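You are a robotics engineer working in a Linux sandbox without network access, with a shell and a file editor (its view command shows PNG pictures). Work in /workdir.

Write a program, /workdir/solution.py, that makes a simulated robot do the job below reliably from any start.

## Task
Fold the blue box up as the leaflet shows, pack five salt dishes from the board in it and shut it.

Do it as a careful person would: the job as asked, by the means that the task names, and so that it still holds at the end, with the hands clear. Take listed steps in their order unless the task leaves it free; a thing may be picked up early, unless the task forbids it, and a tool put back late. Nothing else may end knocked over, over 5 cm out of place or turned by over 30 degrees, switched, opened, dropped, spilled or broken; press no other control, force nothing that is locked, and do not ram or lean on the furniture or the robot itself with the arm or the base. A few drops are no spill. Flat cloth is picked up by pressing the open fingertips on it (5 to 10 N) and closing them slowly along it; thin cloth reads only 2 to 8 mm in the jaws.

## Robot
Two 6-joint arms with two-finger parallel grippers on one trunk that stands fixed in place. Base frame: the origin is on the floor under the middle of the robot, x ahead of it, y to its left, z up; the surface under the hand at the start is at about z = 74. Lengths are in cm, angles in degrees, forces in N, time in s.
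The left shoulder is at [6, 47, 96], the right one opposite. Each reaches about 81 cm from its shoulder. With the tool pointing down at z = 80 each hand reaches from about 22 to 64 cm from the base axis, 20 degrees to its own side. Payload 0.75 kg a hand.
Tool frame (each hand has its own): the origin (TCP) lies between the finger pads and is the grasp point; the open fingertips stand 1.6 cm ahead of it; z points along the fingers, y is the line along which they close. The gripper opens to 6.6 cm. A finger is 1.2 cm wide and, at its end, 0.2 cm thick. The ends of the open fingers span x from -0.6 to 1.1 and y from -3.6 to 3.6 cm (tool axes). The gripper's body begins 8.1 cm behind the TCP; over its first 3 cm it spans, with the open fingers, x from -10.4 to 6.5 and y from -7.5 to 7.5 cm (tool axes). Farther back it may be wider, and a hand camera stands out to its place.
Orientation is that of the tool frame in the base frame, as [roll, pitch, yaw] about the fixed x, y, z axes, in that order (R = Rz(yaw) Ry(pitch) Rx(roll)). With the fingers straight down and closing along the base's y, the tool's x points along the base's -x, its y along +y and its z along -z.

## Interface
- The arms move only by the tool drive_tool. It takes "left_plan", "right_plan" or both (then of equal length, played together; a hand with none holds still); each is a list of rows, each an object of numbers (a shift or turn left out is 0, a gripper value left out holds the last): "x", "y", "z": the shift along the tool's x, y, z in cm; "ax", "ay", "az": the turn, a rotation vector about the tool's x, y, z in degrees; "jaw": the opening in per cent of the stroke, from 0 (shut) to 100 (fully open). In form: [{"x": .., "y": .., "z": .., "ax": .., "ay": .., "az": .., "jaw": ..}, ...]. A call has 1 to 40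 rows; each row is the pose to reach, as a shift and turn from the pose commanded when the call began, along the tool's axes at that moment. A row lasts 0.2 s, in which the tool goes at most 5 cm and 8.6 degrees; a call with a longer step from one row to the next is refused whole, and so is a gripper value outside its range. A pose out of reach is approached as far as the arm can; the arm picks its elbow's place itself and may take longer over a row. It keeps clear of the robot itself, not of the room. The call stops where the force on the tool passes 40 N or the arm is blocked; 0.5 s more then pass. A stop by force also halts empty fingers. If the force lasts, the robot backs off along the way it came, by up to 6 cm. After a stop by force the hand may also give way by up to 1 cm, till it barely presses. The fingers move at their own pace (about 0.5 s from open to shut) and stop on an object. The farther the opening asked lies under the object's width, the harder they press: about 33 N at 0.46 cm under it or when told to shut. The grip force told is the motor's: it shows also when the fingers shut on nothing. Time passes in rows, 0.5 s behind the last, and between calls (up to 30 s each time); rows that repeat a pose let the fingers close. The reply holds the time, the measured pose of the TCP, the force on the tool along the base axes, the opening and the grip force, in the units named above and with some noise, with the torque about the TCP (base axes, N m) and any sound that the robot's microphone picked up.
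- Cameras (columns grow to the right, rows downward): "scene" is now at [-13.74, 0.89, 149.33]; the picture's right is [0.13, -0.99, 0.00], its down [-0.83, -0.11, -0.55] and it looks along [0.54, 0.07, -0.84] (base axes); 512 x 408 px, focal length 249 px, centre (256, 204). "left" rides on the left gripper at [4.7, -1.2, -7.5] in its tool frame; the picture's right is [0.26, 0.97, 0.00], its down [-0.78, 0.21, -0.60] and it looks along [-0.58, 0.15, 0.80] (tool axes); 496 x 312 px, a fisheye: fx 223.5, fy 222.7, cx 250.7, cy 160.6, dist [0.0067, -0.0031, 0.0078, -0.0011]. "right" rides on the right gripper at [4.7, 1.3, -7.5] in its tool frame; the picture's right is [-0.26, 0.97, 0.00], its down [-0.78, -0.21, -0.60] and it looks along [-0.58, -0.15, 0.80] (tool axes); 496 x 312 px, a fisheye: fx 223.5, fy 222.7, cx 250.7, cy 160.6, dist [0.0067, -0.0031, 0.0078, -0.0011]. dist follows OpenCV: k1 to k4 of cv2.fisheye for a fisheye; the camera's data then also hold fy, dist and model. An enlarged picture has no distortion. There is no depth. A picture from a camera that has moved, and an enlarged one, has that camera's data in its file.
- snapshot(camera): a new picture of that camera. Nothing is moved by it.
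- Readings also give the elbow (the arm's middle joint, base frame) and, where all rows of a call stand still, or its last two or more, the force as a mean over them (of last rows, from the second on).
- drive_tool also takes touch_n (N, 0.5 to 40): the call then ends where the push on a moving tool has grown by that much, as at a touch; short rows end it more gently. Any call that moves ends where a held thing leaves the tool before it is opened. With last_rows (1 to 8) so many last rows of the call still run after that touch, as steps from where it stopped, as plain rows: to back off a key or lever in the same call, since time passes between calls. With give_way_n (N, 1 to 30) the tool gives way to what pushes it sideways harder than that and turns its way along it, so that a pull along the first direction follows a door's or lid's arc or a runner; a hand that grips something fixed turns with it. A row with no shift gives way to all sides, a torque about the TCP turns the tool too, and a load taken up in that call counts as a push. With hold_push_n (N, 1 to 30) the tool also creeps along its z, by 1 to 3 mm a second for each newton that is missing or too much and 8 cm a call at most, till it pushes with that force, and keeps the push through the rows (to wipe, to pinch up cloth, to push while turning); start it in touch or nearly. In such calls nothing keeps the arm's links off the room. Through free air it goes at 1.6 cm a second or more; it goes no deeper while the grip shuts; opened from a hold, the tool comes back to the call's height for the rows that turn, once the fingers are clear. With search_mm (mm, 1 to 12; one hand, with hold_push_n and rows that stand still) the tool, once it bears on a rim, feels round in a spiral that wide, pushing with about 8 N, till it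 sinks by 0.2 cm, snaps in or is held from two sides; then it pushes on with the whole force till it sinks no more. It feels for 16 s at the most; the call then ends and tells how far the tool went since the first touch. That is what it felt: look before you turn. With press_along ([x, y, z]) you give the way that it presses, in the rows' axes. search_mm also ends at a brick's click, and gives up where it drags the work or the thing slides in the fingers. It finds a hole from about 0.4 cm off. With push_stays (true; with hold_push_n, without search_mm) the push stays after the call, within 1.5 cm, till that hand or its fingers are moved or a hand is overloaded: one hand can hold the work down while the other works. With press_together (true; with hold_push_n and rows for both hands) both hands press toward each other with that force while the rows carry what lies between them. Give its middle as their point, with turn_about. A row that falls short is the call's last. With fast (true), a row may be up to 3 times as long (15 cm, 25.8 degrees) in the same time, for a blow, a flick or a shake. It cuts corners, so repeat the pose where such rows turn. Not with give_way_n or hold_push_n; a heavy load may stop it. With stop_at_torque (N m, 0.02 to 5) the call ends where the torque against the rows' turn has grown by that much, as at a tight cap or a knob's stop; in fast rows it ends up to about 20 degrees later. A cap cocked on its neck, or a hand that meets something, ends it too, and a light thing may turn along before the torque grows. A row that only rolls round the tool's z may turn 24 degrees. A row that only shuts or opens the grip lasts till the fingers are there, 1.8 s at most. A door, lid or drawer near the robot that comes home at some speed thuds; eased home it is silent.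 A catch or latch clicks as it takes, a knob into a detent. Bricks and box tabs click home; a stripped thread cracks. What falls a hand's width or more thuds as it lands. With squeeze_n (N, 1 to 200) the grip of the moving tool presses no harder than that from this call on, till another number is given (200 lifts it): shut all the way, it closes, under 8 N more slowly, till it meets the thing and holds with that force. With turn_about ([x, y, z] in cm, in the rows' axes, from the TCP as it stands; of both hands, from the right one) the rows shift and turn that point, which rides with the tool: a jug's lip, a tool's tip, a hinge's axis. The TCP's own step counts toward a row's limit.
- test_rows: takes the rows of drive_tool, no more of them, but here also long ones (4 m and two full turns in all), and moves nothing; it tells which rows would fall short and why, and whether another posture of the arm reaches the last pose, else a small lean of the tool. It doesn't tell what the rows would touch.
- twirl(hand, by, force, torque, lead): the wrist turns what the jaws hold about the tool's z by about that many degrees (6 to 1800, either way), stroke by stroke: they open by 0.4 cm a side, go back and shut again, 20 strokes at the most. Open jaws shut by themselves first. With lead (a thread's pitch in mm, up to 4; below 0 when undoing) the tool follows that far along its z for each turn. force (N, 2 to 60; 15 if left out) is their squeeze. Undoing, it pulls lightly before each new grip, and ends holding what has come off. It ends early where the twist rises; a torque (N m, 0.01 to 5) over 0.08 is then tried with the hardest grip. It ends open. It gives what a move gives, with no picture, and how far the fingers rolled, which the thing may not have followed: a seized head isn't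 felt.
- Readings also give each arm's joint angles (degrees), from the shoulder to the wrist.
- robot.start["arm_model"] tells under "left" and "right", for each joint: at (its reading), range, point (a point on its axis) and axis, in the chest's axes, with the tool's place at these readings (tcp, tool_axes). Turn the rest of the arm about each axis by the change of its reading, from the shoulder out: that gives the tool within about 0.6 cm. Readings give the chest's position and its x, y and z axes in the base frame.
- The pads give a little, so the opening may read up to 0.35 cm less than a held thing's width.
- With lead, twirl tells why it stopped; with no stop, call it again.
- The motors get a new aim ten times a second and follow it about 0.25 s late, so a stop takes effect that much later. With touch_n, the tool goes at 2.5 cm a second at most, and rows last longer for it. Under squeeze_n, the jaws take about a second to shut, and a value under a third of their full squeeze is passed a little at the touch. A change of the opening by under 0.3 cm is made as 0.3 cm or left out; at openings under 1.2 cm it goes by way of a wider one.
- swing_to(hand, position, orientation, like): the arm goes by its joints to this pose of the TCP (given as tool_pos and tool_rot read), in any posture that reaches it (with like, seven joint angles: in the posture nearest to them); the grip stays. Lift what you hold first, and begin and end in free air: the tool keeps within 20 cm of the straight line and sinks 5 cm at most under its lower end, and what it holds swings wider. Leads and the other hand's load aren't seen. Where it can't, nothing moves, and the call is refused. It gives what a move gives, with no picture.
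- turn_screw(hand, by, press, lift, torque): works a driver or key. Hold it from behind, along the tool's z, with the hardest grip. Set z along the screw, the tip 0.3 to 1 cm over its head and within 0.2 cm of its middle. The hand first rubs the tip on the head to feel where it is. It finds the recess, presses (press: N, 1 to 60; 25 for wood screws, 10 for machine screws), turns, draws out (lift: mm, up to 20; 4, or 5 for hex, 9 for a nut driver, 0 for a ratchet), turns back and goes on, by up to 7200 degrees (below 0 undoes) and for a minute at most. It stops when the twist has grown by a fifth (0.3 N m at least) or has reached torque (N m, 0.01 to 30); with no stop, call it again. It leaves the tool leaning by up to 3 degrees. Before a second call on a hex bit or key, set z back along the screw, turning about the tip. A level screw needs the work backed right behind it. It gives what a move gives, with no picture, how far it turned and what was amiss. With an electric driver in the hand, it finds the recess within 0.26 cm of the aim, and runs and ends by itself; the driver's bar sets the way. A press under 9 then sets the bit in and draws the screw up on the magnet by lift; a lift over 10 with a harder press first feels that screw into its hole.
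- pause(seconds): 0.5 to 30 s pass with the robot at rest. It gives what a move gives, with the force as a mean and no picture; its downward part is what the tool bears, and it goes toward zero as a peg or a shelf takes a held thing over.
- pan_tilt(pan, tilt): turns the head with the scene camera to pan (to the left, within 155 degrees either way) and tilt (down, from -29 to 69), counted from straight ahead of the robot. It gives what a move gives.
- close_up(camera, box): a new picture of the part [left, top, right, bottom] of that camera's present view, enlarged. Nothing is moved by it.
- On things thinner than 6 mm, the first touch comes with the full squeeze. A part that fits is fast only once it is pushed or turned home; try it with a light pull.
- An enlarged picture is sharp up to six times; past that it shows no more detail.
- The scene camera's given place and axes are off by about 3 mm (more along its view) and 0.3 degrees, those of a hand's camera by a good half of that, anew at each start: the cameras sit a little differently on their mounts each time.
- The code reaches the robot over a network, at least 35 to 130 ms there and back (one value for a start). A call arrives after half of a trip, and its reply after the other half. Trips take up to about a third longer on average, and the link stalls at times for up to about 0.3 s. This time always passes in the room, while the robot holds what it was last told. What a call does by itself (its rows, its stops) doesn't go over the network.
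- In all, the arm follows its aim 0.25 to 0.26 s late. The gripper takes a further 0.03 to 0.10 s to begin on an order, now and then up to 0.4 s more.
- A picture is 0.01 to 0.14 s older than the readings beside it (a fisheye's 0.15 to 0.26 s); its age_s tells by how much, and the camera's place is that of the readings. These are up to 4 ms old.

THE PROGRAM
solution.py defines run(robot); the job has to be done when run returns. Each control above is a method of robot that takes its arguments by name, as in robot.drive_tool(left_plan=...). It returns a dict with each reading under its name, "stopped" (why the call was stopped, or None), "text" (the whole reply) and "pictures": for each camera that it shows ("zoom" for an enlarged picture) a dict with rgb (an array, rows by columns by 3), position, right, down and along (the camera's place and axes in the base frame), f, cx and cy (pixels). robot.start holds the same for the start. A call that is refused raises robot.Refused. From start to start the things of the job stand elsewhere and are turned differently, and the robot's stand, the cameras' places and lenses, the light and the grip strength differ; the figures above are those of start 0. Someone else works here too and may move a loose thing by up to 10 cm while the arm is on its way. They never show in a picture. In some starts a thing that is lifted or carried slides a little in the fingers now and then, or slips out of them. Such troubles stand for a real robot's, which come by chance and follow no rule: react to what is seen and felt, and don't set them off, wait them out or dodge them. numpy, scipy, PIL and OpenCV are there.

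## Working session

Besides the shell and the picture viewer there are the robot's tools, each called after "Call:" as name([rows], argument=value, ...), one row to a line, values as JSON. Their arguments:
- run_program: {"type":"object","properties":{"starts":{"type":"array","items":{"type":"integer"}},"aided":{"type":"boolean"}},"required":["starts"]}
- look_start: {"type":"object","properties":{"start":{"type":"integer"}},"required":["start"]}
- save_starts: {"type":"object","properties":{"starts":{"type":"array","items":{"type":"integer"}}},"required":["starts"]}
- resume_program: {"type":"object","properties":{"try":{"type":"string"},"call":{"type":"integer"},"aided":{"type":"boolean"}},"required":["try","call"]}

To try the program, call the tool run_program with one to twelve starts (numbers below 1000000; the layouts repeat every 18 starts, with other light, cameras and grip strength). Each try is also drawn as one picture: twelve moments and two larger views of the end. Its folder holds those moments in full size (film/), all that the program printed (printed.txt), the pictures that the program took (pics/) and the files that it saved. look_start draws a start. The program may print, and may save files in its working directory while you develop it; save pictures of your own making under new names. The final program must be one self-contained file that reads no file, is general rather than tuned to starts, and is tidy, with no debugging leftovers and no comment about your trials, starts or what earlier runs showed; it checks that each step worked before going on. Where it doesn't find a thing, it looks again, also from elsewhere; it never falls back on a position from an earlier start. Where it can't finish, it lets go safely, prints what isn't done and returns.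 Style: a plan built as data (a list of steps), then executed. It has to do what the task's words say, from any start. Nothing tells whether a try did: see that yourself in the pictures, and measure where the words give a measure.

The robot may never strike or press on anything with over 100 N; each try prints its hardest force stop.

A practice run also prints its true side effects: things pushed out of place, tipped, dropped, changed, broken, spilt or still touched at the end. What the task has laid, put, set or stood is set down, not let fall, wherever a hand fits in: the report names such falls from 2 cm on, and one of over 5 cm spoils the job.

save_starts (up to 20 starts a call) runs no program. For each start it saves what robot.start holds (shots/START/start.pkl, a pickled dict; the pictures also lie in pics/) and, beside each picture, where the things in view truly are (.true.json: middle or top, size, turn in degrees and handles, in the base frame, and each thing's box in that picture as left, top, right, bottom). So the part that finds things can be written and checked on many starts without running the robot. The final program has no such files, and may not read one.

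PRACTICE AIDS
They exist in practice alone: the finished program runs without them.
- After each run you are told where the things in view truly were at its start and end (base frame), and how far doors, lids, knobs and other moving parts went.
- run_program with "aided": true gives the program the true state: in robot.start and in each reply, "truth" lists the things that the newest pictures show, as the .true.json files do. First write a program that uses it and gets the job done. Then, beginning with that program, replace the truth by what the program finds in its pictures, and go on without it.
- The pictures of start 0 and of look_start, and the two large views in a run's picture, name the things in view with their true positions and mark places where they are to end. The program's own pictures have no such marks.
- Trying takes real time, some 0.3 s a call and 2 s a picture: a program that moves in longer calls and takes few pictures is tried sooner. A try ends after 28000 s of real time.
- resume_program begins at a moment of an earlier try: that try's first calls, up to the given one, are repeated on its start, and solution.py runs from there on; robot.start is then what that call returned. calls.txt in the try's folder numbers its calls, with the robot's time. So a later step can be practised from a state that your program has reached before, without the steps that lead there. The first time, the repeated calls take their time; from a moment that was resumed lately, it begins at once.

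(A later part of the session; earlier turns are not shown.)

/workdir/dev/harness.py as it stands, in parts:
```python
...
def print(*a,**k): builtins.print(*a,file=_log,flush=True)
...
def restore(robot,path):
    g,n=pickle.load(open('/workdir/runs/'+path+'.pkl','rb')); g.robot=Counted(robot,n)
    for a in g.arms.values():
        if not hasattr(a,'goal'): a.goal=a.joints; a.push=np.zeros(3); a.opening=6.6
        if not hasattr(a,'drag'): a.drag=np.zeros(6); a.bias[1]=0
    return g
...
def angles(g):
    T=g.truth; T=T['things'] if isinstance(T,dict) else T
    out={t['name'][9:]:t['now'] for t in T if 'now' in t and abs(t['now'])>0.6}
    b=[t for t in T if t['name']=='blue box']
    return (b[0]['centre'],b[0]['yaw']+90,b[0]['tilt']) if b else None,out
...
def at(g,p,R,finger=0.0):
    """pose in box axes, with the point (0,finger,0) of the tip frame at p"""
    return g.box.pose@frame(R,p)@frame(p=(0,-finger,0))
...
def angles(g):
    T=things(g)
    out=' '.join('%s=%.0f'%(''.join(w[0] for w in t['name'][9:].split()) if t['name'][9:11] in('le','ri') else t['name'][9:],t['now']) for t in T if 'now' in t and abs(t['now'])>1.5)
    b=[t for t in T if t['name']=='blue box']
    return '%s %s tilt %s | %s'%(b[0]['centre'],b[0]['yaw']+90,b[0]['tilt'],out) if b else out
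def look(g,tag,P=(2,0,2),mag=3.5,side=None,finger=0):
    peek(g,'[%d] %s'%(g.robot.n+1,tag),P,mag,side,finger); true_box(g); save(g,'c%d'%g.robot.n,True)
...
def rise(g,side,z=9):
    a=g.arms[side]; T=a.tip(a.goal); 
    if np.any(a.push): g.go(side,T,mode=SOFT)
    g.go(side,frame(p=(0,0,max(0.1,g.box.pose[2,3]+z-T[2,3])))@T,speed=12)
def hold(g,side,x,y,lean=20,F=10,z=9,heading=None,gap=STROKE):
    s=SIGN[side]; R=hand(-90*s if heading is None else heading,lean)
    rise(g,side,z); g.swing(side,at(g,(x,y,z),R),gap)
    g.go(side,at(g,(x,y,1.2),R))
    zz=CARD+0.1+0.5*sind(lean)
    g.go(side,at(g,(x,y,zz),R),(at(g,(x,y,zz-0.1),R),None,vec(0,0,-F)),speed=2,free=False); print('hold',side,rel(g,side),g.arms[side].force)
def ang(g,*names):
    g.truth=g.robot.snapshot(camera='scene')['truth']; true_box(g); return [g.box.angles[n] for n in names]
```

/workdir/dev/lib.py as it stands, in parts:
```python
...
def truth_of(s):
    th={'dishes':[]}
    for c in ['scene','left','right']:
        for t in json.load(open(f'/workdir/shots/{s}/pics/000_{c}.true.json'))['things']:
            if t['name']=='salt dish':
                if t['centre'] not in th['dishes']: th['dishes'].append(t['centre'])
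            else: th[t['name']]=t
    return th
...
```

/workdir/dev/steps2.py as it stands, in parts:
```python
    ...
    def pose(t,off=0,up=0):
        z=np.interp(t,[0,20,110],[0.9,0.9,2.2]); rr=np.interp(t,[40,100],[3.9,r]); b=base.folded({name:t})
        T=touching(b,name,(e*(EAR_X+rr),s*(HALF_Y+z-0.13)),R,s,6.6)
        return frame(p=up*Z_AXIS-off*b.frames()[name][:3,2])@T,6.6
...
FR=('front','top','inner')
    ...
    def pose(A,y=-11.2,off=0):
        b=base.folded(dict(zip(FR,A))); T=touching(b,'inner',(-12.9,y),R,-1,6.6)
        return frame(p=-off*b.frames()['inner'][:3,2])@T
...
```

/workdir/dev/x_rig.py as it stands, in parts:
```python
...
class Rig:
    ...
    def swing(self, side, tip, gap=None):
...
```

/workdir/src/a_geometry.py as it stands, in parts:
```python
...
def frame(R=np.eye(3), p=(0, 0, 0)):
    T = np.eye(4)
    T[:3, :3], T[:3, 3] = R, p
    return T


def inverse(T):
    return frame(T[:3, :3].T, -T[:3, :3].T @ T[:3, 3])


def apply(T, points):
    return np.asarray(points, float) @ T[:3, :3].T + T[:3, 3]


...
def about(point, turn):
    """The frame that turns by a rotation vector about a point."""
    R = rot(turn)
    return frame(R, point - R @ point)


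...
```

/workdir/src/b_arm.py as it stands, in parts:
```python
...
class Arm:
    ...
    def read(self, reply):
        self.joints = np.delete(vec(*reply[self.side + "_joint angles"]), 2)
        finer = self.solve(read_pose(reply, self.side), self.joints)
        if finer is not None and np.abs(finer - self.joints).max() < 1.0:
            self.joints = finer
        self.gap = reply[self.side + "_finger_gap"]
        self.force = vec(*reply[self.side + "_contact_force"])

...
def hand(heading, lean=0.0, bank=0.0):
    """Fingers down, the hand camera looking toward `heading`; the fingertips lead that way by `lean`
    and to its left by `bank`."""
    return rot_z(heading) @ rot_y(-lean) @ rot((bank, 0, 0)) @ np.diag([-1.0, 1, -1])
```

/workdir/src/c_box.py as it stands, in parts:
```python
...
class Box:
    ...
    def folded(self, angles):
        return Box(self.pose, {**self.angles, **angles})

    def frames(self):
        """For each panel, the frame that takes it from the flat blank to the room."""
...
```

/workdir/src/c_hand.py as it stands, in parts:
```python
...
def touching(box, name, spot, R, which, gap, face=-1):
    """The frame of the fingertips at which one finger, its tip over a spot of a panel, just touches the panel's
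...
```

```bash
cd /workdir; cat dev/lib.py dev/x_rig.py dev/harness.py dev/steps2.py dev/sheet.py solution.py
```

```text
import glob as _g
for _f in sorted(_g.glob('/workdir/src/[a-d]_*.py')): exec(compile(open(_f).read(),_f,'exec'))
import pickle, json, sys, time
np.set_printoptions(suppress=True,precision=2,linewidth=200)
def sheet(ims,cols,scale=1.0):
    h=max(i.shape[0] for i in ims); w=max(i.shape[1] for i in ims)
    rows=(len(ims)+cols-1)//cols
    o=np.zeros((rows*h,cols*w,3),np.uint8)
    for k,i in enumerate(ims):
        o[k//cols*h:k//cols*h+i.shape[0],k%cols*w:k%cols*w+i.shape[1]]=i
    if scale!=1: o=cv2.resize(o,None,fx=scale,fy=scale,interpolation=cv2.INTER_AREA if scale<1 else cv2.INTER_CUBIC)
    return o
def truth_of(s):
    th={'dishes':[]}
    for c in ['scene','left','right']:
        for t in json.load(open(f'/workdir/shots/{s}/pics/000_{c}.true.json'))['things']:
            if t['name']=='salt dish':
                if t['centre'] not in th['dishes']: th['dishes'].append(t['centre'])
            else: th[t['name']]=t
    return th
def start_of(s): return pickle.load(open(f'/workdir/shots/{s}/start.pkl','rb'))
FREE, STIFF, SOFT = np.ones(6), vec(0,1,1,0,0,0), np.zeros(6)
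class Rig:
    def __init__(self, robot):
        self.robot = robot
        self.arms = {s: Arm(s, robot.start) for s in SIDES}

    def play(self, tracks, mode=FREE, **options):
        """tracks: side -> list of (readings, gap, force)"""
        n = max(len(t) for t in tracks.values())
        for k in range(0, n, 40):
            plans, last = {}, {}
            for s, t in tracks.items():
                a = self.arms[s]
                path, gaps, forces = zip(*(t + [t[-1]] * (n - len(t)))[k:k + 40])
                aims = a.aims(path, forces)
                plans[s + "_plan"] = a.rows(aims, gaps)
                last[s] = aims[-1], a.joints
                a.push = forces[-1]
                a.opening = gaps[-1]
            r = self.robot.drive_tool(**plans, **options)
            self.reply = r
            for s in SIDES:
                self.arms[s].read(r)
            for s, (aim, before) in last.items():
                a = self.arms[s]
                a.command = a.tool(aim)
                if r["stopped"]:
                    a.command, a.goal, a.sense, a.push = a.tool(a.joints), a.joints, np.zeros(6), np.zeros(3)
                    continue
                a.strain = aim - a.joints - a.lead(a.goal)
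                a.learn(before, mode)
            extra = [l for l in r["text"].split("\n") if not l.startswith(("time_s", "left_", "right_", "chest", "head", "left joints", "right joints","stops so far","stopped in"))]
            if extra or r["stopped"]: print("NOTE", r["stopped"], extra)

    def track(self, side, points, speed=10.0, turn=25.0):
        """points: T or (T, gap) or (T, gap, force)"""
        a = self.arms[side]
        T0, g0, f0, q, out = a.tip(a.goal), a.opening, a.push, a.goal, []
        for p in points:
            p = p if isinstance(p, tuple) else (p,)
            T, g1, f1 = p + (g0, np.zeros(3))[len(p) - 1:]
            g1 = g0 if g1 is None else g1
            d, ang = apart(T0, T)
            n = max(1, int(np.ceil(max(d / speed, ang / turn, abs(g1 - g0) / 8, np.linalg.norm(f1 - f0) / 20) / 0.2 - 1e-6)))
            for i in range(1, n + 1):
                t = i / n
                q = a.joints_for(blend(T0, T, t), q)
                if q is None: raise Trouble("out of reach")
                out.append((q, g0 + t * (g1 - g0), f0 + t * (f1 - f0)))
            T0, g0, f0 = T, g1, f1
        return out

    def go(self, side, *points, speed=10.0, mode=FREE, fine=0, hold=0, free=None, **o):
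        if free is False: mode=SOFT
        t = self.track(side, points, speed)
        self.play({side: t + [t[-1]] * hold}, mode, **o)
        a = self.arms[side]
        for _ in range(fine):
            if apart(a.tip(), a.tip(a.goal))[0] < 0.1: break
            self.play({side: [t[-1]]}, mode)
        return a.tip()[:3, 3] - a.tip(a.goal)[:3, 3]

    def swing(self, side, tip, gap=None):
        a = self.arms[side]
        q0, q1 = a.goal, a.joints_for(tip)
        d, ang = apart(a.tip(), tip)
        n = int(np.ceil(max(d / 2.2, ang / 4.5, np.abs(q1 - q0).max() / 4.5))) + 1
        out=[]
        for i in range(n):
            t=(i+1)/n; q=q0+(q1-q0)*t; T=a.tip(q); T[:3,3]=(1-t)*a.tip(q0)[:3,3]+t*tip[:3,3]
            q2=a.joints_for(T,q)
            out.append((q if q2 is None or np.abs(q2-q).max()>25 else q2, a.opening if gap is None else gap, np.zeros(3)))
        self.play({side: out})
exec(open('/workdir/dev/lib.py').read())
exec(compile(open('/workdir/dev/x_rig.py').read(),'x_rig','exec'))
import builtins,os
_log=open('log.txt','w')
def print(*a,**k): builtins.print(*a,file=_log,flush=True)
class Counted:
    def __init__(s,robot,n=0): s.r=robot;s.n=n;s.start=robot.start;s.Refused=robot.Refused
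    def __getattr__(s,k):
        f=getattr(s.r,k)
        def call(**kw):
            s.n+=1; return f(**kw)
        return call
def save(g,name,quiet=False):
    r=g.robot; g.robot=None; pickle.dump((g,r.n),open(name+'.pkl','wb')); g.robot=r; quiet or builtins.print('saved',name,'call',r.n)
def restore(robot,path):
    g,n=pickle.load(open('/workdir/runs/'+path+'.pkl','rb')); g.robot=Counted(robot,n)
    for a in g.arms.values():
        if not hasattr(a,'goal'): a.goal=a.joints; a.push=np.zeros(3); a.opening=6.6
        if not hasattr(a,'drag'): a.drag=np.zeros(6); a.bias[1]=0
    return g
def snap(g,side):
    r=g.robot.snapshot(camera=side); g.truth=r.get('truth'); return View(r['pictures'][side],g.arms[side].eye(g.arms[side].joints))
def zoom(g,P,mag=4):
    v=g.scene; u=v.project(np.array(P,float)); w,h=256/mag,204/mag
    u=np.clip(u,(w,h),(512-w,408-h))
    r=g.robot.close_up(camera='scene',box=[int(u[0]-w),int(u[1]-h),int(u[0]+w),int(u[1]+h)]); g.truth=r.get('truth')
    p=r['pictures']['zoom']; return View(p,camera_frame(p)@nudge(g.scene_error))
def angles(g):
    T=g.truth; T=T['things'] if isinstance(T,dict) else T
    out={t['name'][9:]:t['now'] for t in T if 'now' in t and abs(t['now'])>0.6}
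    b=[t for t in T if t['name']=='blue box']
    return (b[0]['centre'],b[0]['yaw']+90,b[0]['tilt']) if b else None,out
def keep(v,name): cv2.imwrite(name+'.png',v.rgb[:,:,::-1])
def setup(robot):
    g=Rig(Counted(robot)); p=robot.start['pictures']['scene']
    g.scene=View(p,camera_frame(p)); g.box=find_blank(g.scene,74.0); g.scene_error=np.zeros(6)
    shots=[]; c=g.box.pose[:3,3]
    def shot(side,T):
        g.swing(side,T,STROKE); r=g.robot.pause(seconds=0.5); g.arms[side].read(r)
        v=snap(g,side); m=locate_camera(g.box,v)
        print(side,g.arms[side].joints,m and len(m[0]))
        if m: shots.append((side,g.arms[side].joints,v,m))
    g.swing('left',frame(hand(-45),(30,25,95)))
    for off,h,l,b in [((0,0,14),0,0,0),((2,-6,11),60,25,0),((2,-8,9),100,30,0),((3,0,9),130,0,0),((0,5,9),-50,0,0),((0,0,9),20,0,-25)]:
        shot('right',frame(hand(h,l,b),c+off))
    g.swing('right',frame(hand(30),(35,-45,95)))
    for off,h,l,b in [((0,16,14),-60,20,0),((0,12,10),-100,25,15),((0,12,10),-20,20,-25),((0,14,10),-130,10,25)]:
        shot('left',frame(hand(h,l,b),c+off))
    g.swing('left',frame(hand(-45),(30,25,95)))
    v=zoom(g,c+[5,0,0],2.5); given=v.pose; m=locate_camera(g.box,v,(12,7,4,3)); shots.append((None,given,v,m))
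    g.box,res=calibrate(g.box,g.arms,g.scene_error,shots)
    print('box',g.box.pose[:3,3],rotvec(g.box.pose[:3,:3]),'res',res,'scene',g.scene_error)
    for a in g.arms.values(): print(a.offset,a.mount)
    save(g,'cal'); return g
def at(g,p,R,finger=0.0):
    """pose in box axes, with the point (0,finger,0) of the tip frame at p"""
    return g.box.pose@frame(R,p)@frame(p=(0,-finger,0))
def rel(g,side,finger=0.0):
    return apply(inverse(g.box.pose)@g.arms[side].tip(),(0,finger,0))
_k=[0]
def peek(g,tag,P,mag=6,side=None,finger=0):
    v=zoom(g,apply(g.box.pose,P),mag); _k[0]+=1
    im=v.rgb[:,:,::-1].copy(); cv2.putText(im,tag,(5,20),0,0.6,(0,0,255),2); cv2.imwrite('p%02d.png'%_k[0],im)
    print(tag,angles(g),*( (rel(g,side,finger),g.arms[side].force,g.arms[side].gap) if side else ()))

TN={'front wall':'front','wall top':'top','inner wall':'inner','back wall':'back','left lid wing':'left wing','right lid wing':'right wing','tuck flap':'tuck','lid flap':'tuck','lid tuck':'tuck'}
def things(g):
    T=g.truth; return T['things'] if isinstance(T,dict) else T
def true_box(g,T=None):
    """update the box from the truth"""
    T=T or things(g); A=[];B=[]
    for t in T:
        n=t['name'][9:]; n=TN.get(n,n)
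        if 'now' in t and n in g.box.angles: g.box.angles[n]=t['now']
        loc={'':(0,0),'left side':(0,HALF_Y),'right side':(0,-HALF_Y),'front':(-HALF_X,0),'back':(HALF_X,0)}.get(n) if t['name'].startswith('blue box') else None
        if loc is not None: A.append(loc); B.append((t.get('pivot') or t['centre'])[:2])
    if len(A)>=3:
        A=np.array(A,float);B=np.array(B);a=A-A.mean(0);b=B-B.mean(0)
        yaw=np.degrees(np.arctan2((a[:,0]*b[:,1]-a[:,1]*b[:,0]).sum(),(a*b).sum())); R=rot_z(yaw)
        p=B.mean(0)-R[:2,:2]@A.mean(0)
        if not hasattr(g,'fudge'): g.fudge=g.box.pose[:2,3]-p
        g.box.pose=frame(R,(*(p+g.fudge),g.box.pose[2,3]))
def angles(g):
    T=things(g)
    out=' '.join('%s=%.0f'%(''.join(w[0] for w in t['name'][9:].split()) if t['name'][9:11] in('le','ri') else t['name'][9:],t['now']) for t in T if 'now' in t and abs(t['now'])>1.5)
    b=[t for t in T if t['name']=='blue box']
    return '%s %s tilt %s | %s'%(b[0]['centre'],b[0]['yaw']+90,b[0]['tilt'],out) if b else out
def look(g,tag,P=(2,0,2),mag=3.5,side=None,finger=0):
    peek(g,'[%d] %s'%(g.robot.n+1,tag),P,mag,side,finger); true_box(g); save(g,'c%d'%g.robot.n,True)
OTHER={'left':'right','right':'left'}
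def rise(g,side,z=9):
    a=g.arms[side]; T=a.tip(a.goal); 
    if np.any(a.push): g.go(side,T,mode=SOFT)
    g.go(side,frame(p=(0,0,max(0.1,g.box.pose[2,3]+z-T[2,3])))@T,speed=12)
def hold(g,side,x,y,lean=20,F=10,z=9,heading=None,gap=STROKE):
    s=SIGN[side]; R=hand(-90*s if heading is None else heading,lean)
    rise(g,side,z); g.swing(side,at(g,(x,y,z),R),gap)
    g.go(side,at(g,(x,y,1.2),R))
    zz=CARD+0.1+0.5*sind(lean)
    g.go(side,at(g,(x,y,zz),R),(at(g,(x,y,zz-0.1),R),None,vec(0,0,-F)),speed=2,free=False); print('hold',side,rel(g,side),g.arms[side].force)
def ang(g,*names):
    g.truth=g.robot.snapshot(camera='scene')['truth']; true_box(g); return [g.box.angles[n] for n in names]
from harness import *
def on(g,crease,t,base=None): return (base or g.box).folded({crease:t}).frames()[crease]
def overbend(g,side,peak=152,bank=30):
    s=SIGN[side]; f=s*3.3; R=hand(0,0,-s*bank)
    arc=lambda t,r,n=0: at(g,(0,s*(HALF_Y+r*cosd(t)+n*sind(t)),0.14+r*sind(t)-n*cosd(t)),R,f)
    g.go(side,arc(20,5.2),arc(1.5,4.6),speed=5,fine=1)
    g.go(side,arc(4,3.8),*[arc(t,3.1,0.15) for t in np.linspace(18,peak,21)],speed=5,mode=STIFF,fine=1); g.robot.pause(seconds=8); look(g,'over',side=side,finger=f)
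    g.go(side,*[arc(t,3.1,0.15) for t in np.arange(peak,69,-10)],arc(70,6),speed=8); look(g,'rel',side=side,finger=f)
def ear(g,side,e,gap=1.9,r=2.8,z=2.2,wait=6,bank=8):
    """the shut fingers start the ear, then the inner finger takes it on and the jaws pinch it against the wall"""
    s=SIGN[side]; W=5.0; name=side+(' front' if e<0 else ' back')+' ear'
    side_angle=g.box.angles[side+' side']
    def arc(t,r,n,z,w,b):
        y0=HALF_Y+(z-0.13)*cosd(side_angle)
        return at(g,(e*(EAR_X+r*cosd(t)+n*sind(t)),s*(y0-r*sind(t)+n*cosd(t)),z),hand(0,0,-s*b),-s*w/2),w
    t0=g.box.angles[name]
    rise(g,side,7); g.swing(side,arc(t0,3.7,1.3,7,0,30)[0],0); g.go(side,arc(t0,3.9,1.3,0.9,0,30),fine=1)
    g.go(side,*[arc(t,3.9,0.3+0.5*sind(t),0.9+max(0,t-5)/55,0,30) for t in np.linspace(t0,35,5)],speed=5,mode=STIFF); print(ang(g,side+' side',name),rel(g,side))
    g.go(side,*[arc(t,3.9,0.3+0.5*sind(t),0.9+max(0,t-5)/55,0,30) for t in np.linspace(45,65,3)],speed=5,mode=STIFF); look(g,'start',side=side)
    if g.box.angles[name]<45: raise Trouble('ear')
    g.go(side,arc(68,r,0.9,z,0,bank),arc(68,r,0.9,z,W,bank),speed=5,mode=STIFF)
    g.go(side,*[arc(t,r,0.3+0.6*sind(t),z,W,bank) for t in np.linspace(80,125,5)],speed=5,mode=STIFF); look(g,'sweep',side=side,finger=-s*W/2)
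    y0=HALF_Y+(z-0.13)*cosd(side_angle)
    P=lambda w,o=0.2,z=z: (at(g,(e*(EAR_X-r),s*(y0+o),z-w*sind(bank)),hand(0,0,-s*bank),s*w/2),w)
    g.go(side,P(3.2),P(gap),speed=3,mode=STIFF,hold=2); g.robot.pause(seconds=wait); look(g,'pinch',side=side,finger=s*gap/2)
    g.go(side,P(W,1.0),speed=5); g.go(side,P(W,1.0,7.5)); look(g,'rel')
def ear(g,side,e,peak=150,bank=30,wait=6,r=3.3,lean=0):
    s=SIGN[side]; name=side+(' front' if e<0 else ' back')+' ear'; R=hand(0,lean,-s*bank)
    base=g.box.folded({}); t0=base.angles[name]
    def pose(t,off=0,up=0):
        z=np.interp(t,[0,20,110],[0.9,0.9,2.2]); rr=np.interp(t,[40,100],[3.9,r]); b=base.folded({name:t})
        T=touching(b,name,(e*(EAR_X+rr),s*(HALF_Y+z-0.13)),R,s,6.6)
        return frame(p=up*Z_AXIS-off*b.frames()[name][:3,2])@T,6.6
    rise(g,side,7); g.swing(side,pose(t0,1.0,6)[0],6.6); g.go(side,pose(t0,1.0),fine=1); txt=''
    for a,b in ((t0,35),(35,70),(70,100),(100,125),(125,peak)):
        g.go(side,*[pose(t) for t in np.linspace(a,b,5)[1:]],speed=5,mode=STIFF); txt+=' %d:%s'%(b,ang(g,side+' side',name))
        if g.reply['stopped']: print(txt); look(g,'stop'); raise Trouble('stop')
    print(txt); g.robot.pause(seconds=wait); look(g,'over',side=side,finger=s*3.3)
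    g.go(side,*[pose(t) for t in np.arange(peak-10,79,-10)],pose(75,0.5),pose(75,0.5,5),speed=6); look(g,'rel')
FR=('front','top','inner')
def peel(g,side,name,P,out,path,bank=42,skew=0,F=4.5,pre=0.15,chase=0.15,wait=3):
    """path: list of angle dicts"""
    a=g.arms[side]; s=SIGN[side]; out=unit(vec(*out,0)); P=vec(*P,0.1)+0.5*abs(sind(skew))*out; f=s*3.3; box=g.box.folded({})
    R=box.pose[:3,:3]@hand(np.degrees(np.arctan2(out[1],out[0]))-90*s+skew,0,-s*bank)
    fr=lambda A: box.folded(A).frames()[name]
    pose=lambda A,d,h=0: frame(R,apply(fr(A),P+d*out)+h*Z_AXIS)@frame(p=(0,-f,0))
    push=lambda A: -F*fr(A)[:3,:3]@out
    err=lambda A: (a.tip()[:3,3]-pose(A,0)[:3,3])@box.pose[:3,:3]
    rise(g,side); g.swing(side,pose({},0.5,8),6.6); g.go(side,pose({},0.4,0.7),fine=2)
    g.go(side,pose({},0.4,-0.25),speed=2,mode=SOFT); e=err({}); txt='land %s'%e; P[2]+=e[2]+0.02
    g.go(side,pose({},0.3),pose({},-0.05),speed=2,mode=SOFT); txt+=' edge %s'%err({})
    g.go(side,(pose({},-pre),None,push({})),speed=2,mode=SOFT); txt+=' push %s'%err({})
    for k,A in enumerate(path):
        g.go(side,(pose(A,-pre-chase*(k+1)/len(path)),None,push(A)),speed=2,mode=STIFF); txt+=' %s'%err(A)
    print(txt); g.robot.pause(seconds=wait); look(g,'lift',side=side,finger=f)
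    g.go(side,pose(A,0),pose(A,1.3),speed=5,mode=SOFT); look(g,'rel',side=side,finger=f)
def raise_front(g,wait=5):
    side='right'; R=hand(15,0,30); base=g.box.folded({}); A0=vec(*[base.angles[n] for n in FR])
    def pose(A,y=-11.2,off=0):
        b=base.folded(dict(zip(FR,A))); T=touching(b,'inner',(-12.9,y),R,-1,6.6)
        return frame(p=-off*b.frames()['inner'][:3,2])@T
    T=pose(A0,off=0.3); T[2,3]=max(T[2,3],base.pose[2,3]+0.25+3.3*sind(30)); print('under',apply(inverse(base.pose)@T,(0,-3.3,0)))
    out=frame(p=-3*base.pose[:3,1])
    g.go(side,out@T,fine=1); g.go(side,T,speed=4); txt=''
    A1=vec(92,35,28); t0=0.1
    for t in (0.35,0.7,1):
        g.go(side,*[pose(A0+(A1-A0)*u) for u in np.linspace(t0,t,5)[1:]],speed=6,mode=STIFF); t0=t; txt+=' %s'%ang(g,*FR)
    print(txt); g.robot.pause(seconds=wait); look(g,'up',side=side,finger=-3.3)
    g.go(side,*[pose(A0+(A1-A0)*u) for u in (0.85,0.7,0.55)],out@pose(A0+(A1-A0)*0.55),speed=6); look(g,'rel')
def roll(g,y=-4,lean=5,spot=-13.2):
    side='right'; base=g.box.folded({}); A0=vec(*[base.angles[n] for n in FR])
    def pose(A,off=0,up=0):
        S=A[1]+A[2]; tilt=np.interp(S,[0,60,100,165],[15,18,18,0]); R=hand(90,lean,-tilt)
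        b=base.folded(dict(zip(FR,A))); T=touching(b,'inner',(spot,y),R,-1,0.0)
        T=frame(p=up*Z_AXIS-off*b.frames()['inner'][:3,2])@T
        x=apply(inverse(base.pose),T[:3,3])[0]; gap=max(0,(x+HALF_X+0.17)/cosd(tilt))
        return T@frame(p=(0,gap/2,0)),gap
    rise(g,side,11); g.swing(side,pose(A0,0.8,5)[0],0); g.go(side,pose(A0,0.8),fine=1); txt=''
    prev=A0
    for A in (vec(90,max(A0[1],25),max(A0[2],22)),vec(90,45,45),vec(90,60,60),vec(90,75,75),vec(90,86,86)):
        g.go(side,*[pose(prev+(A-prev)*u) for u in np.linspace(0,1,6)[1:]],speed=5,mode=STIFF); prev=A
        look(g,'roll %s'%A,P=(-3,0,2),mag=4,side=side); print(g.arms[side].gap)
    T=pose(vec(90,90,90))[0]
    g.go(side,(T,0.6),speed=3,mode=STIFF,hold=3); g.robot.pause(seconds=2); look(g,'pinch',side=side)
    g.go(side,(T,3.0),speed=3); rise(g,side,9); look(g,'rel')
def near(g,side,f,tag,w=36):
    a=g.arms[side]; v=View(g.robot.start['pictures'][side] if side in g.robot.start.get('pictures',{}) else g.robot.snapshot(camera=side)['pictures'][side],a.eye(a.joints))
    u=v.project(apply(a.tip(),(0,f,0)))
    r=g.robot.close_up(camera=side,box=[int(u[0]-w),int(u[1]-w*0.63),int(u[0]+w),int(u[1]+w*0.63)]); g.truth=r.get('truth'); _k=sys.modules['harness']._k; _k[0]+=1
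    im=r['pictures']['zoom']['rgb'][:,:,::-1].copy(); cv2.putText(im,tag,(5,20),0,0.6,(0,0,255),2); cv2.imwrite('p%02d.png'%_k[0],im)
exec(open('/workdir/dev/lib.py').read())
import glob
run=sorted(glob.glob('/workdir/runs/*'))[-1] if len(sys.argv)<2 or sys.argv[1]=='-' else '/workdir/runs/'+sys.argv[1]
f=sorted(glob.glob(run+'/p[0-9]*.png'))
if len(sys.argv)>2: f=[f[int(i)-1] for i in sys.argv[2].split(',')]
if f: cv2.imwrite('/workdir/v/a.png',sheet([cv2.imread(x) for x in f],4 if len(f)>6 else 3,0.75 if len(f)>6 else 0.9))
print(run); print(open(run+'/log.txt').read()[-6000:])
import sys; sys.path.insert(0,'/workdir/dev')
from steps2 import *
def test(g,side,name,P,out,path,bank=42,F=4,pre=0.15,chase=0.15):
    a=g.arms[side]; s=SIGN[side]; out=unit(vec(*out,0)); P=vec(*P,0.1); f=s*3.3; box=g.box.folded(dict.fromkeys(FR,0))
    R=box.pose[:3,:3]@hand(np.degrees(np.arctan2(out[1],out[0]))-90*s,0,-s*bank)
    fr=lambda A: box.folded(A).frames()[name]
    pose=lambda A,d,h=0: frame(R,apply(fr(A),P+d*out)+h*Z_AXIS)@frame(p=(0,-f,0))
    push=lambda A: -F*fr(A)[:3,:3]@out
    err=lambda A: (a.tip()[:3,3]-pose(A,0)[:3,3])@box.pose[:3,:3]
    g.go(side,pose({},0.8,2)); g.go(side,pose({},0.4,0.7),fine=2)
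    g.go(side,pose({},0.4,-0.25),speed=2,mode=SOFT); e=err({}); txt='%s b%d F%.0f land %.2f'%(name,bank,F,e[2]+0.1); P[2]+=e[2]+0.02
    g.go(side,pose({},0.3),pose({},-0.05),speed=2,mode=SOFT)
    g.go(side,(pose({},-pre),None,push({})),speed=2,mode=SOFT); txt+=' push %s'%err({})
    for k,A in enumerate(path):
        g.go(side,(pose(A,-pre-chase*(k+1)/len(path)),None,push(A)),speed=0.8,mode=STIFF)
    A=ang(g,*FR); print(txt,err({}),'card z %.2f'%(apply(g.box.frames()[name],P)[2]-apply(fr({}),P)[2]),g.box.pose[:2,3]-box.pose[:2,3])
    A=path[-1]; g.go(side,pose(A,0),pose(A,1.3),speed=5,mode=SOFT)
def run(robot):
    g=restore(robot,'035_start8/c203')
    path=[dict(zip(FR,vec(30,11,8)*t)) for t in (0.1,0.2,0.3,0.4)]
    g.swing('right',at(g,(-10,-11,10),hand(0,0,30)))
    for bank in (12,20,28,36,44,52):
        test(g,'right','inner',(-11.6,-12.7),(0,-1),path,bank=bank)
        test(g,'right','front',(-9.3,-13.15),(0,-1),path,bank=bank)
```

View /workdir/v/leaf.png

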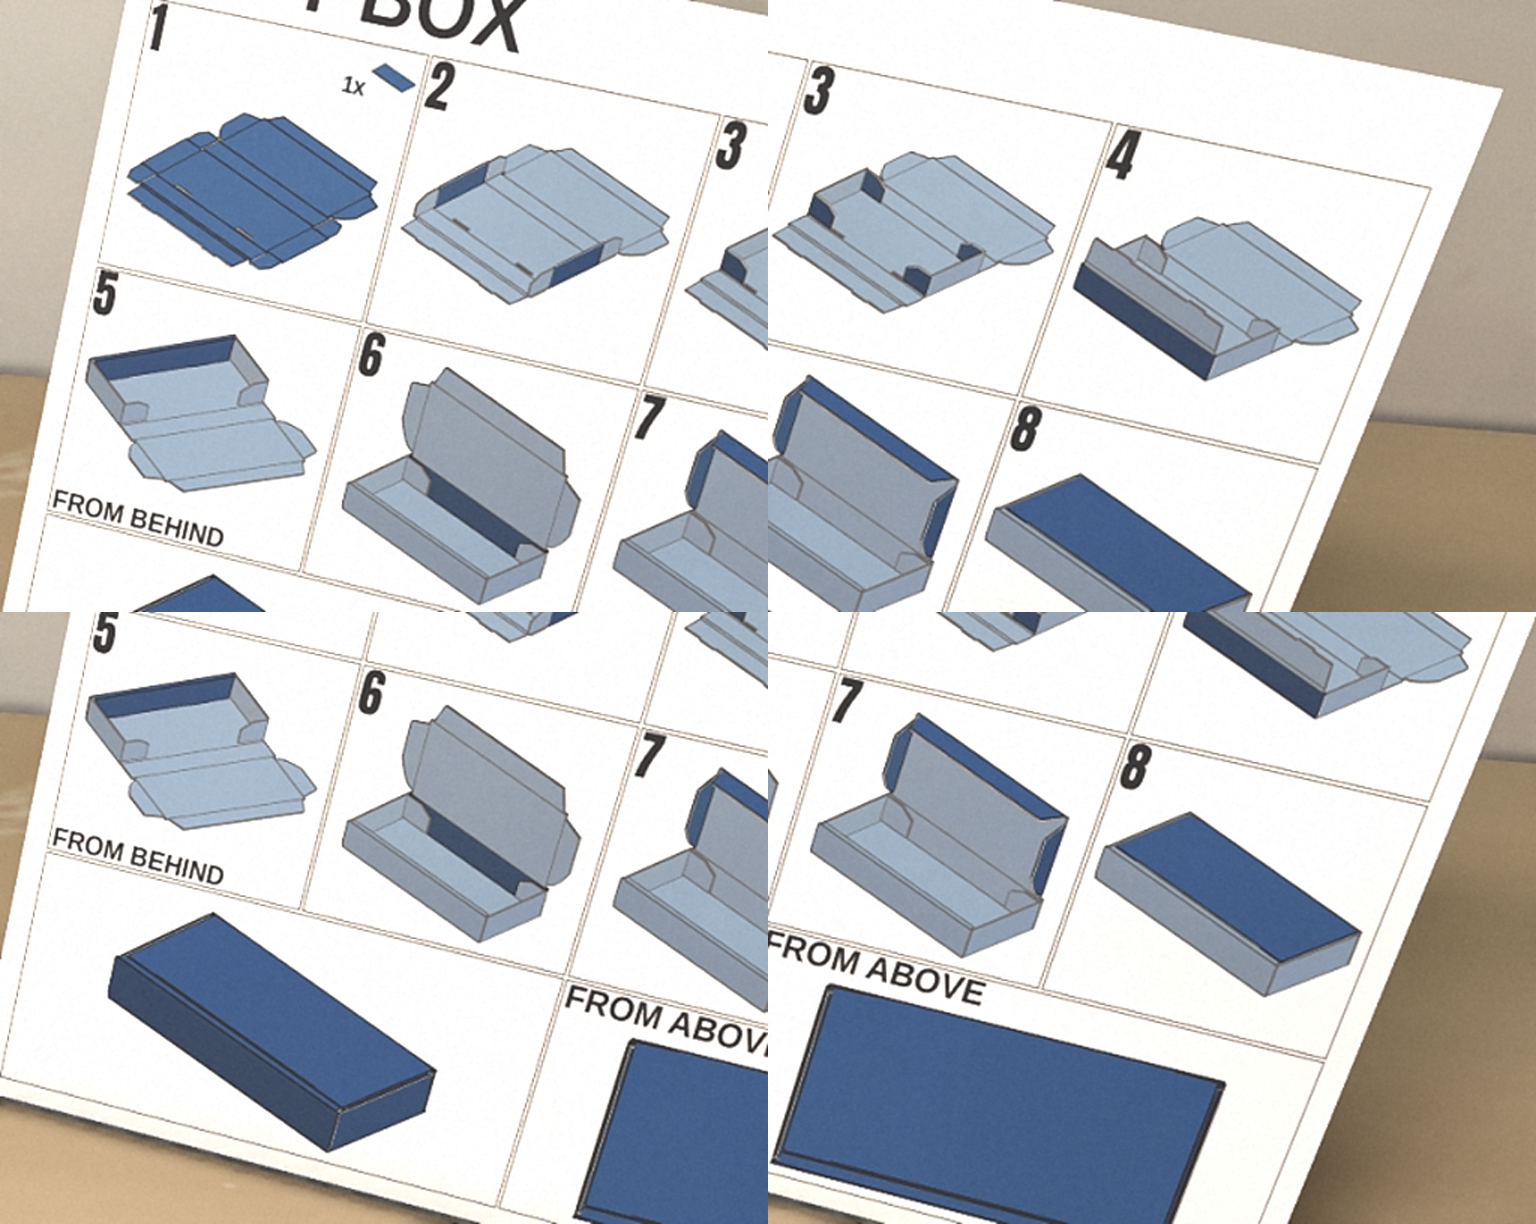

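View /workdir/start0/pics/000_scene.png

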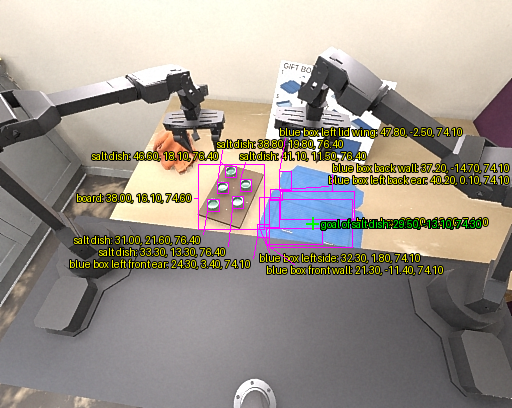

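```bash
cd /workdir; python3 - <<'E'
exec(open('dev/lib.py').read())
for s in range(18):
    t=truth_of(s)
    b=t['blue box']; bd=[v for k,v in t.items() if 'board' in k][0]; lf=[v for k,v in t.items() if 'leaf' in k]
    print(s,'box',b['centre'][:2],b['yaw']+90,'board',bd['centre'][:2],bd.get('yaw'),'leaf',[(l['centre'],l.get('yaw'),l.get('size')) for l in lf][:1])
print(t.keys())
for k,v in t.items(): print(k,v)
E
```

```text
0 box [29.3, -13.0] -12.0 board [38.0, 16.1] -103.0 leaf []
1 box [31.0, -17.6] 9.0 board [41.5, 13.2] -90.0 leaf []
2 box [36.1, -12.8] 14.0 board [47.7, 17.2] -92.0 leaf []
3 box [32.8, -27.5] 19.0 board [40.6, 6.3] 66.0 leaf []Traceback (most recent call last):
  File "<stdin>", line 4, in <module>
IndexError: list index out of range
```

```bash
cd /workdir; cat dev/t1.py; python3 - <<'E'
exec(open('dev/lib.py').read())
for s in range(18):
    t=truth_of(s)
    b=t['blue box']; bd=[v for k,v in t.items() if 'board' in k]
    print(s,'box',b['centre'][:2],b['yaw']+90,'board',bd and (bd[0]['centre'][:2],bd[0].get('yaw')),[d[:2] for d in t['dishes']])
print(list(t.keys()))
E
ls v
```

```text
exec(open('/workdir/dev/lib.py').read())
ims=[]
for s in range(18):
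    st=start_of(s); p=st['pictures']['scene']; v=View(p,camera_frame(p)); t0=time.time()
    b=find_blank(v,74.0); th=truth_of(s)['blue box']
    print(s,b.pose[:2,3]-th['centre'][:2],round(rotvec(b.pose[:3,:3])[2]-th['yaw']-90,1),round(time.time()-t0,2))
    S=3.6
    x,y=np.meshgrid(np.arange(85,5,-1/S),np.arange(50,-60,-1/S),indexing='ij')
    uv=v.project(np.stack([x,y,np.full_like(x,74)],-1)).astype(np.float32)-.5
    im=cv2.remap(v.rgb[:,:,::-1],uv[...,0],uv[...,1],cv2.INTER_CUBIC).copy()
    F=b.frames()
    px=lambda P:np.int32(np.c_[(50-P[:,1])*S,(85-P[:,0])*S])
    for n,(_,_,_,o) in PANELS.items(): cv2.polylines(im,[px(apply(F[n],np.c_[o,np.zeros(len(o))]))],True,(255,255,0))
    cv2.polylines(im,[px(np.array([[17.5,50],[17.5,-60]]))],False,(0,0,255))
    for gx in range(20,85,10):
        for gy in range(-50,50,10): cv2.circle(im,tuple(px(np.array([[gx,gy]]))[0]),2 if gy==0 or gx==60 else 0,(0,0,255),-1)
    cv2.putText(im,str(s),(5,25),0,0.8,(0,0,255),2); ims.append(im)
cv2.imwrite('/workdir/v/a.png',sheet(ims,4))
0 box [29.3, -13.0] -12.0 board ([38.0, 16.1], -103.0) [[41.1, 11.5], [31.0, 21.6], [46.6, 18.1], [33.3, 13.3], [38.8, 19.8]]
1 box [31.0, -17.6] 9.0 board ([41.5, 13.2], -90.0) [[49.5, 17.0], [37.5, 9.4], [45.5, 9.4], [41.5, 17.0], [33.5, 17.0]]
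2 box [36.1, -12.8] 14.0 board ([47.7, 17.2], -92.0) [[43.6, 13.5], [39.9, 21.3], [47.9, 21.0], [55.9, 20.7], [51.6, 13.2]]
3 box [32.8, -27.5] 19.0 board ([40.6, 6.3], 66.0) [[31.7, 6.1], [45.8, 8.2], [46.4, -0.4], [38.4, 11.4], [39.1, 2.8]]
4 box [42.7, -26.0] 13.0 board [] [[62.4, 6.3], [46.4, 6.6], [58.2, -1.2], [54.4, 6.4], [50.2, -1.1]]
5 box [34.4, -12.7] 21.0 board [] [[37.8, 14.0], [41.8, 21.5], [49.8, 21.5], [45.8, 13.9], [33.8, 21.6]]
6 box [30.4, -13.4] -2.0 board ([48.7, 16.3], 2.0) [[44.9, 16.1], [44.6, 24.1], [45.2, 8.2], [52.3, 20.4], [52.7, 12.5]]
7 box [38.5, -24.3] -15.0 board ([43.7, 12.2], 4.0) [[40.5, 4.0], [47.3, 16.5], [39.4, 19.9], [39.9, 11.9], [47.8, 8.5]]
8 box [35.4, -13.8] 4.0 board ([37.8, 20.3], -100.0) [[46.4, 22.6], [33.2, 17.3], [38.5, 24.0], [41.1, 15.8], [30.6, 25.5]]
9 box [32.1, -18.4] -25.0 board [] [[40.8, 12.1], [48.8, 11.8], [52.6, 4.1], [44.6, 4.3], [56.8, 11.5]]
10 box [33.1, -27.0] -20.0 board ([42.7, 6.7], -3.0) [[38.9, 6.9], [38.5, -1.1], [46.7, 10.5], [39.3, 14.9], [46.3, 2.5]]
11 box [37.2, -20.8] -8.0 board ([41.3, 12.4], -94.0) [[33.6, 16.7], [37.1, 8.8], [41.6, 16.2], [49.6, 15.7], [45.1, 8.3]]
12 box [34.4, -23.1] -29.0 board ([41.3, 7.3], -89.0) [[41.2, 11.1], [49.2, 11.2], [37.3, 3.4], [45.3, 3.5], [33.2, 11.0]]
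13 box [32.9, -14.4] 28.0 board [] [[43.1, 25.3], [51.1, 25.9], [39.7, 17.5], [47.6, 18.0], [35.2, 24.8]]
14 box [39.1, -23.1] -7.0 board ([48.8, 7.3], -97.0) [[57.2, 10.1], [52.3, 3.0], [41.3, 12.0], [49.2, 11.0], [44.4, 4.0]]
15 box [37.0, -18.2] -15.0 board ([44.3, 11.9], -74.0) [[43.2, 15.5], [50.9, 17.8], [49.2, 9.4], [35.6, 13.3], [41.5, 7.1]]
16 box [32.9, -14.2] -13.0 board ([41.5, 16.7], -93.0) [[33.7, 20.9], [41.7, 20.5], [45.3, 12.7], [37.3, 13.1], [49.7, 20.0]]
17 box [32.8, -13.0] -15.0 board ([51.9, 22.1], -73.0) [[56.8, 19.6], [43.1, 23.4], [58.4, 28.1], [49.2, 17.3], [50.8, 25.8]]
['dishes', 'blue box', 'blue box inside', 'board', 'orange t-shirt', 'blue box front wall', 'blue box wall top', 'blue box left front ear', 'blue box inner wall', 'blue box left side', 'blue box back wall', 'blue box left back ear']
a.png
blank.png
blank_raw.png
cal.png
calout.pkl
g1.png
leaf.png
r0.png
scenes0.png
scenes1.png
```

```bash
cd /workdir; python3 dev/t1.py >/dev/null; python3 -c "
import cv2; im=cv2.imread('v/a.png'); print(im.shape)"
```

```text
(1440, 1584, 3)
```

View /workdir/v/a.png

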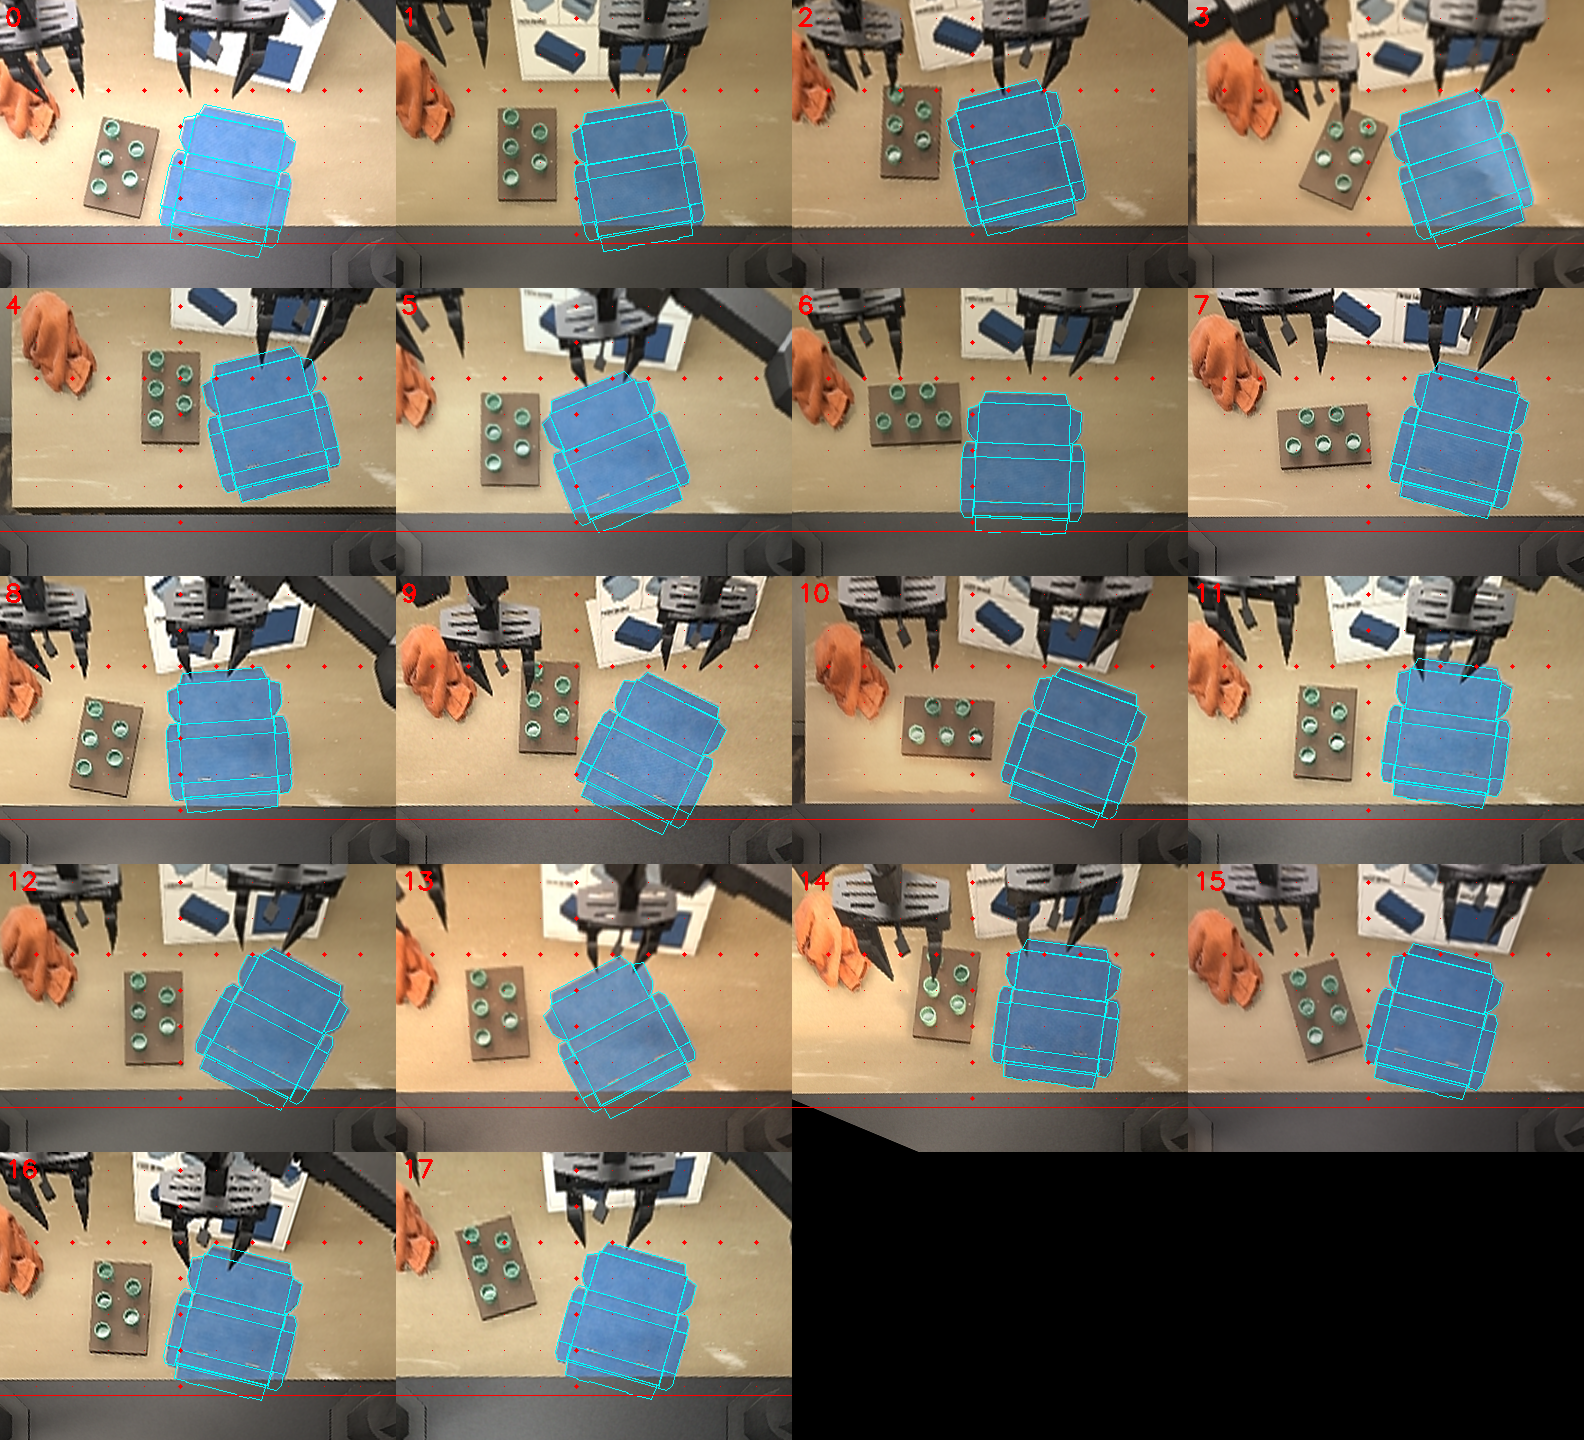

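```bash
cd /workdir; cat >> dev/steps2.py <<'E'
def grip_wall(g,side,wall,x=0,z=1.4):
    s=SIGN[wall]; t=g.box.angles[wall+' side']; R=hand(0,0,-s*(90-t))
    P=apply(inverse(g.box.pose)@g.box.frames()[wall+' side'],(x,s*(HALF_Y+z),CARD/2))
    rise(g,side,9); g.swing(side,at(g,P,R)@frame(p=(0,0,-7)),2.5); g.go(side,at(g,P,R)@frame(p=(0,0,-3.5)),fine=1); g.go(side,at(g,P,R),speed=5,fine=1)
    g.go(side,(at(g,P,R),0),mode=SOFT,hold=2); return at(g,P,R)
def pitched(g,T,X,deg):
    return about(apply(g.box.pose,(X,0,0)),deg*g.box.pose[:3,1])@T
def under_front(g,side,A,y=11.2,X=-12.9,base=None,heading=-15):
    s=SIGN[side]; R=hand(heading*s,0,-30*s)
    return touching((base or g.box).folded(dict(zip(FR,A))),'inner',(X,s*y),R,s,6.6)
E
cat > solution.py <<'E'
import sys; sys.path.insert(0,'/workdir/dev')
from steps2 import *
def run(robot):
    g=restore(robot,'032_start8/c197')
    look(g,'start')
    rise(g,'left',9); R=hand(-15,0,-30); g.swing('left',at(g,(-12.5,15,7),R,3.3),6.6)
    T=grip_wall(g,'right','right',0); look(g,'grip',side='right')
    base=g.box.folded({})
    g.go('right',pitched(g,T,TUCK_END,4),speed=3,mode=STIFF,fine=1); look(g,'pitch',side='right'); g.box=base
    g.go('left',at(g,(-12.5,15,0.45),R,3.3),fine=1); g.go('left',at(g,(-12.5,11,0.45),R,3.3),speed=4); look(g,'under',side='left',finger=3.3); g.box=base
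    g.go('right',pitched(g,T,TUCK_END,2),speed=3,mode=STIFF); g.go('right',(pitched(g,T,TUCK_END,2),2.5),mode=SOFT); rise(g,'right',9); look(g,'let go')
    hold(g,'right',-3,1,lean=10,F=12); look(g,'held')
    base=g.box.folded({}); A0=vec(*[base.angles[n] for n in FR]); A1=vec(92,35,28); t0=0.15; txt=''
    for t in (0.35,0.7,1):
        g.go('left',*[under_front(g,'left',A0+(A1-A0)*u,base=base) for u in np.linspace(t0,t,5)[1:]],speed=6,mode=STIFF); t0=t; txt+=' %s'%ang(g,*FR)
    print(txt); g.robot.pause(seconds=5); look(g,'up',side='left',finger=3.3)
    g.go('left',*[under_front(g,'left',A0+(A1-A0)*u,base=base) for u in (0.85,0.7,0.55)],under_front(g,'left',A0+(A1-A0)*0.55,base=base)+frame(p=(-1,3,0))-np.eye(4),speed=6); look(g,'rel')
E
```

```text
(no output)
```

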